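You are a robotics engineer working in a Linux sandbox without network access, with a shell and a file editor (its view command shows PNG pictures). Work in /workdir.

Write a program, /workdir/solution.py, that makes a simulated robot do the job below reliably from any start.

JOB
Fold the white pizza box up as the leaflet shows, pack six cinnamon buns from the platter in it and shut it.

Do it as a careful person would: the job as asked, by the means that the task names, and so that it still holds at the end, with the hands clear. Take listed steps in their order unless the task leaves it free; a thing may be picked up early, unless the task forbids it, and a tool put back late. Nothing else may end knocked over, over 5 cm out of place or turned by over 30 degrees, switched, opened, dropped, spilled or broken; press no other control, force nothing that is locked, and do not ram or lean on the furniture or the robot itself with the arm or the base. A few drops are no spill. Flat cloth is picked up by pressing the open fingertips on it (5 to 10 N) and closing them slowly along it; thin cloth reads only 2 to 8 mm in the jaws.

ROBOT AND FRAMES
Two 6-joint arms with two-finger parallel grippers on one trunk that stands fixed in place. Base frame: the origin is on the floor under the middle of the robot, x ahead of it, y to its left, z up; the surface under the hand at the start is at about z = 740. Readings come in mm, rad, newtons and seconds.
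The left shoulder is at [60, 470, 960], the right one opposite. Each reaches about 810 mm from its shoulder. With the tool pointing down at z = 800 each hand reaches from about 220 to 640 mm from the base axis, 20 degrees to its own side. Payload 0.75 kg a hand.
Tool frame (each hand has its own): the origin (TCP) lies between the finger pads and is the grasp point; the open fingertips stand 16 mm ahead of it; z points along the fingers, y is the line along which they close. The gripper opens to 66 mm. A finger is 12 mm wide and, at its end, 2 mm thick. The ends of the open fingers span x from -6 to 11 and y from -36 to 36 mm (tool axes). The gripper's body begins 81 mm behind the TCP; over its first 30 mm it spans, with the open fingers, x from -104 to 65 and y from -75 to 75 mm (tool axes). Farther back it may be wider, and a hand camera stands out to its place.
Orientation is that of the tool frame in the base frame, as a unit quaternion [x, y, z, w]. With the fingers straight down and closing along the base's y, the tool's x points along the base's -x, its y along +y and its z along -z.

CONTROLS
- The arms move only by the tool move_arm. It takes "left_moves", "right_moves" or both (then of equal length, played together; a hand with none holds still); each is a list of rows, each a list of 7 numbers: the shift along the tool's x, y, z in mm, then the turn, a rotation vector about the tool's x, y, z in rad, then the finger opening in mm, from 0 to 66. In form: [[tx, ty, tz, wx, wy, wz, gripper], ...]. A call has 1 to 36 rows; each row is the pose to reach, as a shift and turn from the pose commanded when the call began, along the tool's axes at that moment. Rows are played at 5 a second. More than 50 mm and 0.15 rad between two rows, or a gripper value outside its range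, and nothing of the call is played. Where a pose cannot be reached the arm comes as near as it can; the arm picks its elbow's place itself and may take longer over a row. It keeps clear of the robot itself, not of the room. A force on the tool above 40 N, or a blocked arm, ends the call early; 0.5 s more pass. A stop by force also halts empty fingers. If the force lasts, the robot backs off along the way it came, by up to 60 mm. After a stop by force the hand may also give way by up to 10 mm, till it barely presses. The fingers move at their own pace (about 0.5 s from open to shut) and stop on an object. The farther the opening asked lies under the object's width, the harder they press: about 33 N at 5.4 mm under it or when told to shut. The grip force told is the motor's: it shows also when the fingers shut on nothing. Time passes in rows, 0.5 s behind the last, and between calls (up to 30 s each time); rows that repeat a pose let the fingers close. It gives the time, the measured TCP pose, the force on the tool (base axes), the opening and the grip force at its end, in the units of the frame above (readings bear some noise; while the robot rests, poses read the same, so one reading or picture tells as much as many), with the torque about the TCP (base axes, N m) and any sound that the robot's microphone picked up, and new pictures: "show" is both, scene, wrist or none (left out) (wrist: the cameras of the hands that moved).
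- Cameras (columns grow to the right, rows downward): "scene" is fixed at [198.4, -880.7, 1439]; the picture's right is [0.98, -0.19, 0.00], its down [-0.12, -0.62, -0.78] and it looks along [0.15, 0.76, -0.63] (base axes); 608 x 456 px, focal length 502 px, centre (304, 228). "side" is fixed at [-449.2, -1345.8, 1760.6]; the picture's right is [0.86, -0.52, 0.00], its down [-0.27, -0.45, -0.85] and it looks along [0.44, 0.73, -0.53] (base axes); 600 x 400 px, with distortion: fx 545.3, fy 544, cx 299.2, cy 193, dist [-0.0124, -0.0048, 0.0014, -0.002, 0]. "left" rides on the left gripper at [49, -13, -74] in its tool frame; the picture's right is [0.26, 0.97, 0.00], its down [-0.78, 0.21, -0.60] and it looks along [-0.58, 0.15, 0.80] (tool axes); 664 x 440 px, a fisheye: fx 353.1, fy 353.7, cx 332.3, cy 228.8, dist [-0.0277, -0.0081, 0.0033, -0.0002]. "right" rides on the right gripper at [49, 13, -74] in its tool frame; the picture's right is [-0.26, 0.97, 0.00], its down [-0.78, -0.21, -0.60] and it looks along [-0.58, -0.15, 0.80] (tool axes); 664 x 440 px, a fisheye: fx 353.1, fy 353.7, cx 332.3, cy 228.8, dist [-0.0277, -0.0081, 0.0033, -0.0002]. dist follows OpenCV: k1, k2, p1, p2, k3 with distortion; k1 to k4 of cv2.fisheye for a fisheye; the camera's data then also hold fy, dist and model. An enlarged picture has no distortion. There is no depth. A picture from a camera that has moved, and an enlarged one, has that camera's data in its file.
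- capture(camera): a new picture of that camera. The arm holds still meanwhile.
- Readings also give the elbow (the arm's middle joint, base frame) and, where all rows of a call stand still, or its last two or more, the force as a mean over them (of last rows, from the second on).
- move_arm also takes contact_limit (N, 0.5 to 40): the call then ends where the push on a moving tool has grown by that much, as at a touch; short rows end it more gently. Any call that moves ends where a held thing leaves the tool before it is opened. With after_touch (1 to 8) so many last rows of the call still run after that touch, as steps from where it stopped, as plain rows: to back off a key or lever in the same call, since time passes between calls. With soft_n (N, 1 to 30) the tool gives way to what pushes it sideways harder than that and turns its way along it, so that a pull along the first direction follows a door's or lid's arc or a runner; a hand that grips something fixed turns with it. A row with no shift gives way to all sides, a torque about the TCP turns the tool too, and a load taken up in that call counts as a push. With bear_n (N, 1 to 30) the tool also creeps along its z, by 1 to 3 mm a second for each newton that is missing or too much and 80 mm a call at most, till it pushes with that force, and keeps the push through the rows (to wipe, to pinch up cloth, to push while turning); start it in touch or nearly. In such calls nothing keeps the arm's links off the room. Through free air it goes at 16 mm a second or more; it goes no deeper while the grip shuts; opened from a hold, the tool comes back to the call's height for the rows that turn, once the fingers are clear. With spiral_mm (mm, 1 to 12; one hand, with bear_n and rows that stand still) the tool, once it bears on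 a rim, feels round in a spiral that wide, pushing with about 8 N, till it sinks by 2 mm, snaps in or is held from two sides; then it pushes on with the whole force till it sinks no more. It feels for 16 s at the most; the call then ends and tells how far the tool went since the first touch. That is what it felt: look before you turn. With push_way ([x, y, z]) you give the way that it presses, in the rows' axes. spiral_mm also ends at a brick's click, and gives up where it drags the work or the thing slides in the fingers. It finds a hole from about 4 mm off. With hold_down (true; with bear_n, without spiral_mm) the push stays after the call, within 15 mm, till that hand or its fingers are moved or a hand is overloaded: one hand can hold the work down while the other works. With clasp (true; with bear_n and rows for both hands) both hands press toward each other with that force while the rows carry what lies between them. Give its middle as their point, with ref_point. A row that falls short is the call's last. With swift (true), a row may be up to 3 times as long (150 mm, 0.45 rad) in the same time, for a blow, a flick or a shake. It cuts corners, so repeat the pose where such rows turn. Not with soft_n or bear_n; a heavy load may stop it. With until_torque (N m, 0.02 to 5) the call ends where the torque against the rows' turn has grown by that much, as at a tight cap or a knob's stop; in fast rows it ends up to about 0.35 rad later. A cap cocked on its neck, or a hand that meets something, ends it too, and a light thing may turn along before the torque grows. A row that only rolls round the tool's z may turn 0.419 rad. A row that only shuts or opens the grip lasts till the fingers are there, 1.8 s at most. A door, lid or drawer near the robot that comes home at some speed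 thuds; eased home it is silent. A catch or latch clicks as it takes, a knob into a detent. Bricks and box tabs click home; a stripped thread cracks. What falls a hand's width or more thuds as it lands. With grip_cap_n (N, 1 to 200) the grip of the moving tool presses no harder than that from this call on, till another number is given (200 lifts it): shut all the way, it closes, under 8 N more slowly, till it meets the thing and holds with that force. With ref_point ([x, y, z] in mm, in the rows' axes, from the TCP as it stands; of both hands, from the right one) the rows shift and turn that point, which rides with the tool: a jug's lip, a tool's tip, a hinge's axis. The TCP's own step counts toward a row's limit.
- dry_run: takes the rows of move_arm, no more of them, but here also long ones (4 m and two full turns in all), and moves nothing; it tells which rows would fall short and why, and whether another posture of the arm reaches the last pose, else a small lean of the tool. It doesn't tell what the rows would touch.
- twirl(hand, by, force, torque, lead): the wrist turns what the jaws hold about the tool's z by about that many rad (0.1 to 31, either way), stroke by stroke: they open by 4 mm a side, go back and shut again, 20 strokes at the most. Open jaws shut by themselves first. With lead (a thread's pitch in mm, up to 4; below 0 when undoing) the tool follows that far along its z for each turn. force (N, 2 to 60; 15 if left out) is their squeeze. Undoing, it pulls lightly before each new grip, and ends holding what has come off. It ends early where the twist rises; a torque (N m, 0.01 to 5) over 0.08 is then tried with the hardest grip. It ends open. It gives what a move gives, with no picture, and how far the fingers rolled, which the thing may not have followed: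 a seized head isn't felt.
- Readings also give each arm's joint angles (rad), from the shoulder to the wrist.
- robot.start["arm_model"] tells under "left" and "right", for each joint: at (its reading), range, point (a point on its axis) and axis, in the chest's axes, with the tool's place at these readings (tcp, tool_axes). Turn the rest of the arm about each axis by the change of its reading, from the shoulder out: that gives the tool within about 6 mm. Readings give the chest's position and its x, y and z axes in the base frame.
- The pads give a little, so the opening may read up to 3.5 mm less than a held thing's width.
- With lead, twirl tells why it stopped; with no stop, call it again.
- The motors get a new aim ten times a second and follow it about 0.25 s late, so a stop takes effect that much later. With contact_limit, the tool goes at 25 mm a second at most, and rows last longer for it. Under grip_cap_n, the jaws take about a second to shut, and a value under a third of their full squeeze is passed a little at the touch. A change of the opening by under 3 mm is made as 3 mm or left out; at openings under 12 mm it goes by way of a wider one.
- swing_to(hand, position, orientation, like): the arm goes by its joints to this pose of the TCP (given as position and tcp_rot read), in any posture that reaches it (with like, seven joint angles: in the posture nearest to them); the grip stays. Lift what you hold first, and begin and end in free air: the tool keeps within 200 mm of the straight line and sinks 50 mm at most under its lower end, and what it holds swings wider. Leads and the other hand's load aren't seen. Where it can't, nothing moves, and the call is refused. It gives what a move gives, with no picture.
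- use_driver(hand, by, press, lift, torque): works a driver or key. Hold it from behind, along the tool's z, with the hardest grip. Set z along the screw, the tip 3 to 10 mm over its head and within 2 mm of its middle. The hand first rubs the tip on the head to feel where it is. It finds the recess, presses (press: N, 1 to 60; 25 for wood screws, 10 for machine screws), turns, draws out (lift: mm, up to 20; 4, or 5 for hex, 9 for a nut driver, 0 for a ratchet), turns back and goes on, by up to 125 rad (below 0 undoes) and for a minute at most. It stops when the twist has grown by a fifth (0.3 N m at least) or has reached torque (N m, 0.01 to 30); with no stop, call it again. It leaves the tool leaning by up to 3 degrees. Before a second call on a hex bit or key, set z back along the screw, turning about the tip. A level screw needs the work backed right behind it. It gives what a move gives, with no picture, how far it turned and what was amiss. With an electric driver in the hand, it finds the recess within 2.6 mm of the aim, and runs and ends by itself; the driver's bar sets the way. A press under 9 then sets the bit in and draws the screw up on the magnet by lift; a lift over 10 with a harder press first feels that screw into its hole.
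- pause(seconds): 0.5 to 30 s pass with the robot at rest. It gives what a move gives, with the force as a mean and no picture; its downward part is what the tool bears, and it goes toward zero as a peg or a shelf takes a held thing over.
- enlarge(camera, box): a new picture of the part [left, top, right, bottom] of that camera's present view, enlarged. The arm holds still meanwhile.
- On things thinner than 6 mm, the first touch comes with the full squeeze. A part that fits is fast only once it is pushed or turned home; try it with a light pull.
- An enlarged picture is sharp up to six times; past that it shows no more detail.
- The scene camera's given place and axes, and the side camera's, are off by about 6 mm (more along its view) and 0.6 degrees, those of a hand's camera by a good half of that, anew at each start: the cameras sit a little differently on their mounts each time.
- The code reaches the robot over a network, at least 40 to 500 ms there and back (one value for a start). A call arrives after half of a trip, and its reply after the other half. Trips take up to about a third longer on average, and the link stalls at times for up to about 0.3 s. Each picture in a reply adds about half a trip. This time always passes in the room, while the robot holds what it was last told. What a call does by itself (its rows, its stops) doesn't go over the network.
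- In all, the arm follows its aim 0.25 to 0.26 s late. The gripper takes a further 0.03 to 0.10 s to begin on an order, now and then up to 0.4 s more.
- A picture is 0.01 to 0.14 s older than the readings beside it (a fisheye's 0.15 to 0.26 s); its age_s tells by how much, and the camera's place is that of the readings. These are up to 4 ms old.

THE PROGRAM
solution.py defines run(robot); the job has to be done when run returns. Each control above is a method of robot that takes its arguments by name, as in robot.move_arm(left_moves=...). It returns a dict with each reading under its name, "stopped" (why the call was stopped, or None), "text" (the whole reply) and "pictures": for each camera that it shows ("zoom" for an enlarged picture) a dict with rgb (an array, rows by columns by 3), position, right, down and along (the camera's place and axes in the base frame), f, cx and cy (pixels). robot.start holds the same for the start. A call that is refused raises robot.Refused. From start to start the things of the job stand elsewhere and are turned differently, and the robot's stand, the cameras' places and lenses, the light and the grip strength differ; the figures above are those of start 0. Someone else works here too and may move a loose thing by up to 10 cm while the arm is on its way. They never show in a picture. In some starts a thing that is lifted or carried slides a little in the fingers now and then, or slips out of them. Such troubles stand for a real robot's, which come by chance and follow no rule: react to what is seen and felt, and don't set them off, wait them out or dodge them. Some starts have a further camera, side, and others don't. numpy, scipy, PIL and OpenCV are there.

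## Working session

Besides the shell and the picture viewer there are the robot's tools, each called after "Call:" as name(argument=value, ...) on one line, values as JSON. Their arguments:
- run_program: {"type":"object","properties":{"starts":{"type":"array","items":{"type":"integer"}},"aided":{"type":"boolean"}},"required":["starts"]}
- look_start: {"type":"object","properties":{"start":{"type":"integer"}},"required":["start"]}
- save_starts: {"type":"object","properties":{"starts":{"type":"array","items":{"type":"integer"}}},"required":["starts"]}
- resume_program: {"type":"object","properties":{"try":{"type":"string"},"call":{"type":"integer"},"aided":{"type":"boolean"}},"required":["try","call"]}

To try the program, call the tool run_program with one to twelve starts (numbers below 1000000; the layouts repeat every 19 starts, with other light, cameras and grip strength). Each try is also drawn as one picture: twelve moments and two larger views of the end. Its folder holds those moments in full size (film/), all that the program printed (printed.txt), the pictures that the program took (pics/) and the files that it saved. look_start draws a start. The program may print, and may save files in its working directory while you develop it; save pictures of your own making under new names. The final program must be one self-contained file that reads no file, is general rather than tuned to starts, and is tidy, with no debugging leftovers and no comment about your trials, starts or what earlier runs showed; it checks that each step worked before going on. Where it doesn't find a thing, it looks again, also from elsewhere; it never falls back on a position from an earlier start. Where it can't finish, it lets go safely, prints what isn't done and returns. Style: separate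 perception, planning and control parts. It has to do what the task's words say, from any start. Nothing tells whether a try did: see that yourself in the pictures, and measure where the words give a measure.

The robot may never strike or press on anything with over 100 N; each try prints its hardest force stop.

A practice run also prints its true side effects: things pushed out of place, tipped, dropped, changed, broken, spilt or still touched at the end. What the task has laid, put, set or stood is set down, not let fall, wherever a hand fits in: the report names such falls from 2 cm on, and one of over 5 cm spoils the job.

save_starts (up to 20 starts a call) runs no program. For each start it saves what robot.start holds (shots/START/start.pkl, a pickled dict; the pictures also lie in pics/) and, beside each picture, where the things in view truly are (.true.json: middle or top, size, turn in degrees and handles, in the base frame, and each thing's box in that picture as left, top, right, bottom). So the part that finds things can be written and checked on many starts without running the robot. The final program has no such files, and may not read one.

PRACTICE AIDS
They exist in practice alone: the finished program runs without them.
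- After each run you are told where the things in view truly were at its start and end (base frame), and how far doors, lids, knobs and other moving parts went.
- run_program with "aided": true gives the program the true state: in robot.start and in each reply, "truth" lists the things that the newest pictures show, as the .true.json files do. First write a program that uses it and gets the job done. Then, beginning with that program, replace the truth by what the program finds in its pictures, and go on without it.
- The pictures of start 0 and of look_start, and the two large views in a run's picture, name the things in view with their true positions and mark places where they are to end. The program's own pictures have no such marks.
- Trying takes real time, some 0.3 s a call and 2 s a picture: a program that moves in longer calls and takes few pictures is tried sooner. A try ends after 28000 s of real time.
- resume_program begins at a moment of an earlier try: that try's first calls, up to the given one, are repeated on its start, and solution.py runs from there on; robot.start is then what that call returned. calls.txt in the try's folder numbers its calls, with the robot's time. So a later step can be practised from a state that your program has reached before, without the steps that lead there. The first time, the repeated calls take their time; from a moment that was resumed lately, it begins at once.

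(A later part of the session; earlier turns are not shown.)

View /tmp/m.png

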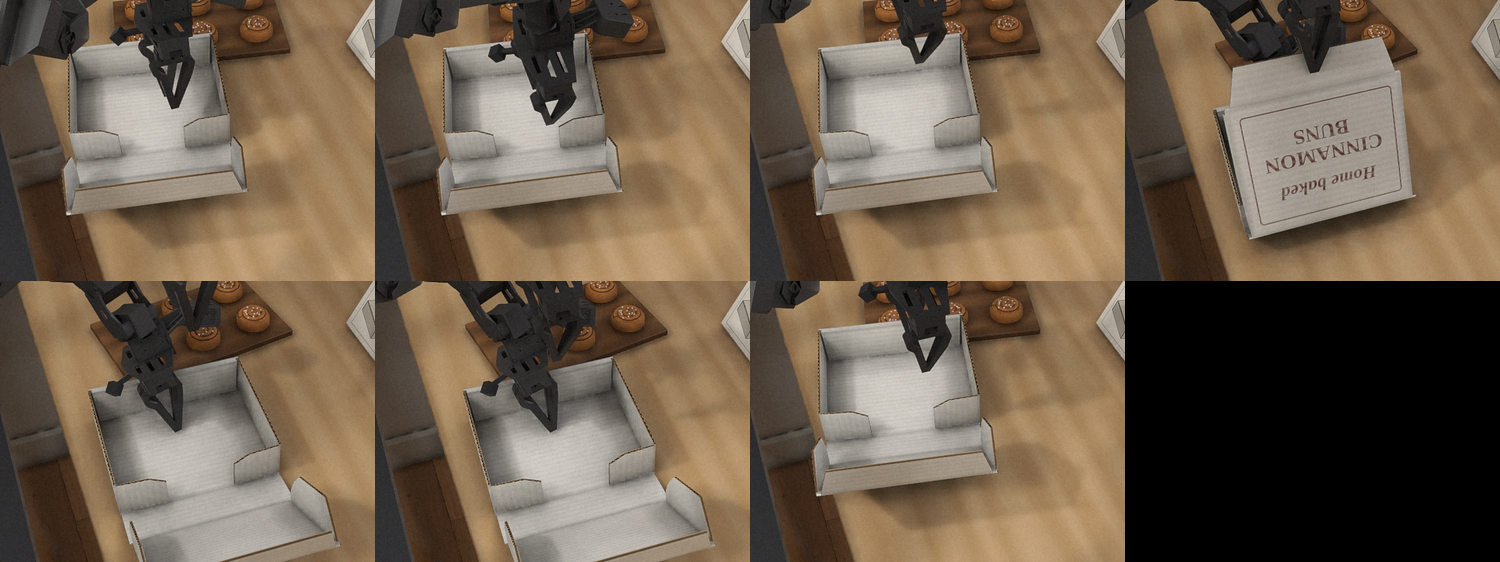

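```bash
cd /workdir
sed -n '/^def standing_things/,$p' src/b_perception.py; grep -n '^def \|^class \|^    def \|^[A-Z_, ]* = ' src/b_perception.py; sed -n '/^def track_box/,/^def find_blank/p' src/b_perception.py
```

```text
def standing_things(pictures, box):
    """Mask of the table's cells beside the flat blank on which something pale stands, such as the leaflet."""
    card, near = box.footprint(WORK_AREA), box.footprint(WORK_AREA, 6)
    around = box.footprint(WORK_AREA, 40) & ~near
    seen, wood = np.zeros((2, *WORK_AREA.shape))
    for picture in pictures:
        rgb, shown = picture.from_above(WORK_AREA, TABLE)
        if (shown & card).any() and (shown & around).any():
            blueness = (rgb[..., 2] + 2) / (rgb[..., 0] + 2)
            limit = 0.42 * np.median(blueness[shown & card]) + 0.58 * np.percentile(blueness[shown & around], 30)
            seen += shown
            wood += shown & (blueness < limit)
    pale = np.uint8((wood < 0.3 * seen) & ~near & (WORK_AREA.xy[..., 0] > 300))
    mask = np.zeros_like(pale)
    for outline in cv2.findContours(cv2.morphologyEx(pale, cv2.MORPH_OPEN, np.ones((5, 5))), cv2.RETR_EXTERNAL,
                                    cv2.CHAIN_APPROX_SIMPLE)[0]:
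        if cv2.contourArea(outline) * WORK_AREA.step ** 2 > 2500:
            cv2.fillPoly(mask, [outline], 1)
    return mask > 0


def platter_mask(grid, place, margin=0.0):
    local = carry(np.linalg.inv(place), grid.points(TABLE))
    return np.all(abs(local[..., :2]) < PLATTER / 2 + margin, -1)


def find_platter(picture):
    """The frame of the platter, a brown rectangle that is darker than the table all round; None if not seen."""
    rgb, shown = picture.from_above(WORK_AREA, PLATTER_TOP)
    level = np.log(rgb[..., 1] + 5)
    brown = (rgb[..., 0] > 1.2 * rgb[..., 1]) & shown
    patch, best, best_score = Grid((-180, 181), (-180, 181), WORK_AREA.step), None, 0.3
    for yaw in range(-90, 90, 2):
        place = on_table(0, 0, yaw)
        local = carry(np.linalg.inv(place), patch.points(TABLE))
        score = 0
        for axis, sign in itertools.product((0, 1), (-1, 1)):
            shift = sign * 5 * place[:2, axis] / WORK_AREA.step
            outer, inner = (cv2.warpAffine(np.float32(np.dstack([level, brown, shown])),
                                           np.c_[np.eye(2), -k * shift], level.shape[::-1]) for k in (1, -1))
            step = np.clip((outer[..., 0] - inner[..., 0]) / 0.25, 0, 1) * inner[..., 1] * outer[..., 2]
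            edge = np.float32((abs(sign * local[..., axis] - PLATTER[axis] / 2) < 2)
                              & (abs(local[..., 1 - axis]) < PLATTER[1 - axis] / 2))
            score = score + cv2.filter2D(step, -1, edge / edge.sum() / 4, borderType=cv2.BORDER_CONSTANT)
        score = gaussian_filter(score, 1.0)
        if score.max() > best_score:
            best_score, best = score.max(), on_table(*WORK_AREA.xy.reshape(-1, 2)[score.argmax()], yaw)
    return best


def find_buns(picture, floor, centre, reach):
    """The middles (x, y) of the buns that lie at about this height near a point, the clearest first.

    A bun shows as an orange patch whose edges, those of its spiral too, run round one point.
    """
    grid = Grid((centre[0] - reach, centre[0] + reach), (centre[1] - reach, centre[1] + reach), 1.0)
    offsets = Grid((-30, 31), (-30, 31), 1.0).xy @ [1, 1j]
    radius, around = abs(offsets), (offsets / np.maximum(abs(offsets), 1)) ** 2

    def roundness(height, inner, outer):
        rgb, shown = picture.from_above(grid, floor + height)
        slope_y, slope_x = np.gradient(np.log(rgb + 8), axis=(0, 1))
        slope = slope_x + 1j * slope_y
        edges = np.sum(slope ** 2, -1) / (np.sum(abs(slope) ** 2, -1) + 0.04 ** 2) * shown
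        ring = (radius > inner) & (radius < outer)
        orange = np.float32(shown & (rgb[..., 0] > 1.25 * rgb[..., 1]) & (rgb[..., 1] > 1.1 * rgb[..., 2]))
        return (sum(cv2.filter2D(part(edges), -1, part(around) * ring / ring.sum()) for part in (np.real, np.imag)),
                cv2.blur(orange, (30, 30)))

    spiral, orange = roundness(BUN_HEIGHT - 2, 5, 20)
    outline = roundness(BUN_HEIGHT / 2, BUN_RADIUS - 3, BUN_RADIUS + 2)[0]
    score, found = gaussian_filter(spiral + outline, 1.5) * (orange > 0.5), []
    while score.max() > 0.6:
        found.append(grid.xy.reshape(-1, 2)[score.argmax()])
        score[np.linalg.norm(grid.xy - found[-1], axis=-1) < 1.6 * BUN_RADIUS] = 0
    return np.reshape(found, (-1, 2))
7:WORK_AREA = Grid((120, 820), (-760, 380), 3.0)
10:def given_place(picture):
15:class Picture:
18:    def __init__(self, data, place=None, fingers=()):
34:    def pixels(self, points, place=None):
51:    def sample(image, pixels, order=1, outside=0):
54:    def shows(self, pixels):
57:    def from_above(self, grid, height):
62:    def steps(self, image, pixels, normals, reach):
74:def pixel_normals(picture, points, tangents, toward):
82:class Edges:
85:    def __init__(self, picture, box, names=PANELS):
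105:    def points_of(self, box):
111:    def contrast(self, pixels, width):
118:    def measure(self, reach):
123:    def agreement(self, tolerance=1.2):
128:def fit_edges(picture, box, hinges, spread, reaches):
135:    def state(change):
162:def search_place(picture, box, names, shift, turn, count=8):
178:def search_angle(picture, box, hinge):
180:    def bent(angle, share):
183:    def score(candidate, width):
194:def track_box(picture, box, worked=(), shift=20, turn=5):
220:def card_likeness(rgb):
228:def find_blank(picture, box):
244:def sight_blank(picture, box):
258:def finger_edges(gap):
271:def finger_hulls(tool, gap):
276:MOUNT_SPREAD = np.array([2.5, 2.5, 5, 0.005, 0.005, 0.005])
279:def sight_fingers(pictures, mount, gap):
297:def calibrate(arms, sightings, fingers, box):
306:    def unpack(x):
311:    def misfits(x):
317:    def residuals(x):
328:def standing_things(pictures, box):
349:def platter_mask(grid, place, margin=0.0):
354:def find_platter(picture):
378:def find_buns(picture, floor, centre, reach):
387:    def roundness(height, inner, outer):
def track_box(picture, box, worked=(), shift=20, turn=5):
    """The box as a picture shows it, given roughly where it is; None if the picture doesn't match.

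    The hinges named in `worked` may have any angle and have to be in sight. Beside the box comes the
    frame in which the hand that took the picture will meet it.
    """
    place, camera_and_box = picture.place, [1.0] * 3 + [0.002] * 3 + [8, 8, 2]
    box = search_place(picture, box, [name for name in PANELS if name not in hanging_on(worked)], shift, turn)
    doubtful = list(worked)
    for attempt in range(2):
        for hinge in doubtful:
            box = search_angle(picture, box, hinge)
        loose = [name for name in HINGES if name in worked or box.angles[name]
                 or name.endswith("ear") and box.angles[PANELS[name].parent] > 60]
        box = fit_edges(picture, box, loose, camera_and_box + [4] * len(loose), (max(6, shift / 4), 5, 4, 3, 2))[0]
        edges = Edges(picture, box)
        agreement = edges.agreement()
        votes = {name: agreement[edges.owners == name] for name in loose if name != "wall top"}
        doubtful = [name for name in votes if len(votes[name]) > 5 and votes[name].mean() < 0.35]
        frame, picture.place = place @ np.linalg.inv(picture.place) @ box.frame, place
        if not doubtful:
            break
    seen = all(agreement[np.isin(edges.owners, hanging_on([name]))].sum() > 5 for name in worked)
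    return (box, frame) if seen and agreement.sum() > 25 and agreement.mean() > 0.68 else None


def card_likeness(rgb):
    """From -1 for wood to 1 for white card, by the colours of a table that shows some of both."""
    blueness = (rgb[..., 2] + 2) / (rgb[..., 0] + 2)
    lit = blueness[rgb.max(-1) > 0.5 * np.percentile(rgb.max(-1), 95)]
    wood, card = np.percentile(lit, [20, 88])
    return np.clip((2 * blueness - wood - card) / max(card - wood, 0.1) * 2, -1, 1)


def find_blank(picture, box):
```

```bash
cd /workdir; sed -n '/^class Picture/,/^def search_place/p;/^def search_angle/,/^def track_box/p;/^def find_blank/,/^def sight_blank/p;/^def finger_edges/,/^MOUNT/p' src/b_perception.py
```

```text
class Picture:
    """A picture with its lens and with the place of its camera in the base frame."""

    def __init__(self, data, place=None, fingers=()):
        self.place = given_place(data) if place is None else place
        self.fisheye = data.get("model") == "fisheye"
        self.lens = np.array([data["f"], data.get("fy", data["f"])])
        self.centre = np.array([data["cx"], data["cy"]]) - 0.5
        self.distortion = np.asarray(data.get("dist", np.zeros(5)), float)
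        self.rgb = gaussian_filter(np.asarray(data["rgb"], np.float32), (0.7, 0.7, 0))
        whiteness = self.rgb[..., 2] - 0.45 * self.rgb[..., 0]
        self.whiteness = whiteness / max(np.percentile(whiteness, 95), 10)
        spread = self.rgb[..., 0] - self.rgb[..., 2]
        dark = (self.rgb.max(-1) < 0.33 * np.percentile(self.rgb.max(-1), 90)) & (spread < 0.3 * self.rgb[..., 0] + 3)
        hidden = cv2.erode(dark.astype(np.uint8), np.ones((7, 7)))
        for corners in fingers:
            cv2.fillConvexPoly(hidden, cv2.convexHull(np.int32(self.pixels(corners))), 1)
        self.hidden = cv2.dilate(hidden, np.ones((13, 13)))

    def pixels(self, points, place=None):
        x, y, z = np.moveaxis(carry(np.linalg.inv(self.place if place is None else place), points), -1, 0)
        k = self.distortion
        if self.fisheye:
            radius = np.hypot(x, y) + 1e-9
            angle = np.minimum(np.arctan2(radius, z), 1.45)
            scale = angle * np.polyval([*k[3::-1], 1], angle ** 2) / radius
            x, y = x * scale, y * scale
        else:
            x, y = (np.clip(c / np.maximum(z, 1e-3), -1.2, 1.2) for c in (x, y))
            square = x * x + y * y
            scale = np.polyval([k[4], k[1], k[0], 1], square)
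            x, y = (x * scale + 2 * k[2] * x * y + k[3] * (square + 2 * x * x),
                    y * scale + k[2] * (square + 2 * y * y) + 2 * k[3] * x * y)
        return np.stack([x, y], -1) * self.lens + self.centre

    @staticmethod
    def sample(image, pixels, order=1, outside=0):
        return map_coordinates(image, [pixels[..., 1], pixels[..., 0]], order=order, cval=outside)

    def shows(self, pixels):
        return self.sample(self.hidden, pixels, 0, 1) == 0

    def from_above(self, grid, height):
        """The picture laid on a level plane, and a mask of the cells that it shows."""
        pixels = self.pixels(grid.points(height)).astype(np.float32)
        return cv2.remap(self.rgb, pixels[..., 0], pixels[..., 1], cv2.INTER_LINEAR), self.shows(pixels)

    def steps(self, image, pixels, normals, reach):
        """Where the image falls most steeply along each normal: the distance and the fall."""
        along = np.arange(-reach - 1, reach + 1.01, 0.5)
        probes = pixels[:, None] + normals[:, None] * along[:, None]
        values = self.sample(image, probes)
        fall = (values[:, :-2] - values[:, 2:]) * (1 - 0.4 * (along[1:-1] / reach) ** 2)
        best, row = np.clip(fall.argmax(1), 1, fall.shape[1] - 2), np.arange(len(fall))
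        before, peak, after = (fall[row, best + k] for k in (-1, 0, 1))
        shift = np.clip((before - after) / (2 * (before - 2 * peak + after) - 1e-9), -1, 1)
        return along[1:-1][best] + shift / 2, np.where(peak >= np.maximum(before, after), peak, 0)


def pixel_normals(picture, points, tangents, toward):
    """The pixels of edge points, and the edges' normals there, on the side of the given vectors."""
    pixels = picture.pixels(points)
    normals = unit((picture.pixels(points + 0.1 * tangents) - pixels)[:, ::-1] * [1, -1])
    sides = np.sum(normals * (picture.pixels(points + 0.1 * toward) - pixels), 1)
    return pixels, normals * np.where(sides < 0, -1, 1)[:, None]


class Edges:
    """The points of the box's edges that a picture should show between white card and anything else."""

    def __init__(self, picture, box, names=PANELS):
        frames, eye, panels = box.panel_frames(), picture.place[:3, 3], [PANELS[name] for name in names]
        owners = np.concatenate([[panel.name] * len(panel.points) for panel in panels])
        local = np.concatenate([panel.points for panel in panels])
        in_hole = np.concatenate([panel.in_hole for panel in panels])
        points = np.concatenate([carry(frames[panel.name], panel.points) for panel in panels])
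        tangents = np.concatenate([panel.tangents @ frames[panel.name][:3, :3].T for panel in panels])
        outward = np.concatenate([panel.normals @ frames[panel.name][:3, :3].T for panel in panels])
        rays, distance = unit(points - eye), np.linalg.norm(points - eye, axis=1)
        across = unit(np.cross(rays, tangents))
        across *= np.where(np.sum(across * outward, 1) < 0, -1, 1)[:, None]
        near_in, white_in = box.first_hits(eye, rays - across * 0.4 / picture.lens[0])
        near_out, white_out = box.first_hits(eye, rays + across * 0.4 / picture.lens[0])
        white_out &= ~in_hole
        in_view = (np.minimum(near_in, near_out) > distance - 6) & (box.first_hits(eye, rays)[0] > distance - 1)
        pixels, normals = pixel_normals(picture, points, tangents, across * np.where(white_in, 1, -1)[:, None])
        keep = (white_in != white_out) & in_view & picture.shows(pixels)
        self.picture, self.owners, self.local = picture, owners[keep], local[keep]
        self.points, self.pixels, self.normals = points[keep], pixels[keep], normals[keep]

    def points_of(self, box):
        frames, points = box.panel_frames(), np.zeros_like(self.local)
        for name in set(self.owners):
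            points[self.owners == name] = carry(frames[name], self.local[self.owners == name])
        return points

    def contrast(self, pixels, width):
        """How much whiter the picture is on the card's side of each point, from 0 to 1."""
        inside, outside = (self.picture.sample(self.picture.whiteness, pixels + k * width * self.normals, 0)
                           for k in (-1, 1))
        drop = (inside - outside) / np.maximum(inside, 0.3)
        return np.where(self.picture.shows(pixels), np.clip((drop - 0.15) / 0.35, 0, 1), 0.3)

    def measure(self, reach):
        """How far the picture's edges lie from the points, and which were found."""
        offsets, fall = self.picture.steps(self.picture.whiteness, self.pixels, self.normals, reach)
        return offsets, (fall > 0.04) & self.picture.shows(self.pixels + self.normals * offsets[:, None])

    def agreement(self, tolerance=1.2):
        offsets, found = self.measure(3)
        return found & (abs(offsets) < tolerance)


def fit_edges(picture, box, hinges, spread, reaches):
    """Fit the camera's place (6 numbers), the box's place (3) and some hinges to the picture's edges.

    `spread` is how far each number may be off. Returns the box, the camera's place and the covariance.
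    """
    place, spread = picture.place, np.asarray(spread, float)

    def state(change):
        change = change * spread
        angles = {name: box.angles[name] + c for name, c in zip(hinges, change[9:])}
        moved = box.moved(box.x + change[6], box.y + change[7], box.yaw + change[8]).bent(angles)
        return moved, place @ from_twist(change[:6])

    change, information = np.zeros(len(spread)), np.eye(len(spread))
    for reach in reaches:
        current, picture.place = state(change)
        edges = Edges(picture, current)
        offsets, found = edges.measure(reach)

        def shifts(trial):
            moved, camera = state(trial)
            return np.sum((picture.pixels(edges.points_of(moved), camera) - edges.pixels) * edges.normals, 1)

        slopes = np.stack([shifts(change + 0.01 * axis) / 0.01 for axis in np.eye(len(change))], 1)
        step, scale = np.zeros(len(change)), max(0.4, reach / 4)
        for _ in range(5):
            weights = found / (scale ** 2 + (slopes @ step - offsets) ** 2) / 4
            information = slopes.T @ (slopes * weights[:, None]) + np.eye(len(change))
            step = np.linalg.solve(information, slopes.T @ (weights * offsets) - change)
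        change = change + step
    fitted, picture.place = state(change)
    return fitted, picture.place, np.linalg.inv(information) * np.outer(spread, spread)


def search_place(picture, box, names, shift, turn, count=8):
def search_angle(picture, box, hinge):
    """The box with the angle of this hinge that best matches the picture. The inner wall bends with the wall top."""
    def bent(angle, share):
        return box.bent({hinge: (1 - share) * angle, **({"wall top": share * angle} if share else {})})

    def score(candidate, width):
        edges = Edges(picture, bent(*candidate), hanging_on([hinge]))
        return np.sum(np.maximum(edges.contrast(edges.pixels, width), edges.contrast(edges.pixels, 2)) - 0.4)

    shares = (0.1, 0.3, 0.5) if hinge == "inner wall" else (0,)
    rough = sorted(itertools.product(range(0, 113, 4), shares[::2]), key=lambda candidate: -score(candidate, 5))[:2]
    fine = {(angle + step, share) for angle, _ in rough for step in range(-2, 3) for share in shares}
    best = max(fine, key=lambda candidate: score(candidate, 2))
    return bent(*best) if score(best, 2) > 3 else box


def track_box(picture, box, worked=(), shift=20, turn=5):
def find_blank(picture, box):
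    """Look all over the table for the outline of the box. Returns the best place and its score."""
    rgb, shown = picture.from_above(WORK_AREA, TABLE + CARD)
    likeness = np.float32(card_likeness(rgb) * shown)
    patch, best, best_score = Grid((-390, 391), (-390, 391), WORK_AREA.step), box, -1
    for yaw in range(-90, 91, 2):
        turned = box.moved(0, 0, yaw)
        inside = turned.footprint(patch)
        rim = turned.footprint(patch, 14) & ~inside
        template = np.float32(inside / inside.sum() - rim / rim.sum()) / 2
        scores = cv2.filter2D(likeness, -1, template, borderType=cv2.BORDER_CONSTANT)
        if scores.max() > best_score:
            best_score, best = scores.max(), box.moved(*WORK_AREA.xy.reshape(-1, 2)[scores.argmax()], yaw)
    return best, best_score


def sight_blank(picture, box):
def finger_edges(gap):
    """Points on the outlines of the fingertips as a hand camera sees them, with tangents and outward vectors."""
    rows = []
    for s in (-1, 1):
        y = s * (gap / 2 - 0.25)
        for start, along, steps, outward in (
                ([-1.25, y, TIP_Z], [1, 0, 0], np.linspace(1.5, 8.5, 8), [0, 0, 1]),
                ([-1.25, y, TIP_Z], [-0.35, s * 0.09, -1], np.linspace(2, 24, 10), [-1, 0, 0]),
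                ([8.8, y + s * 1.2, TIP_Z], [0.19, s * 0.46, -1], np.linspace(3, 24, 10), [1, s, 0])):
            rows += [(np.add(start, np.multiply(along, step)), unit(along), outward) for step in steps]
    return np.array(rows, float).transpose(1, 0, 2)


def finger_hulls(tool, gap):
    corners = np.array([(-1.3, 0, 16), (8.8, 1.2, 16), (-27, 7, -58), (23, 36, -58), (23, 7, -58), (-20, 45, -58)])
    return [carry(tool, (corners + [0, gap / 2, 0]) * [1, s, 1]) for s in (-1, 1)]


MOUNT_SPREAD = np.array([2.5, 2.5, 5, 0.005, 0.005, 0.005])
```

```bash
cd /workdir && wc -l src/* dev/*.py
```

```text
   297 src/a_geometry.py
   403 src/b_perception.py
   242 src/c_planning.py
   278 src/d_control.py
   185 src/e_job.py
   115 dev/arm0.py
     2 dev/build.py
    16 dev/cal0.py
    37 dev/cal1.py
    31 dev/cal2.py
     8 dev/ed.py
    70 dev/exp.py
  1405 dev/final.py
    53 dev/fing.py
   100 dev/h.py
    27 dev/kin0.py
    16 dev/lib0.py
    12 dev/mont.py
     9 dev/outline.py
    22 dev/rect.py
     8 dev/sag0.py
    13 dev/sag1.py
    21 dev/sag2.py
    20 dev/sag3.py
    17 dev/sag4.py
    13 dev/sol_exp1.py
    21 dev/t_cal.py
    19 dev/t_edge.py
     8 dev/t_find.py
    20 dev/t_obs.py
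    23 dev/t_plan.py
    19 dev/tip0.py
    24 dev/tip1.py
    13 dev/top.py
    24 dev/v.py
    69 dev/vis0.py
   311 dev/x.py
    23 dev/x_roll.py
  3994 total
```

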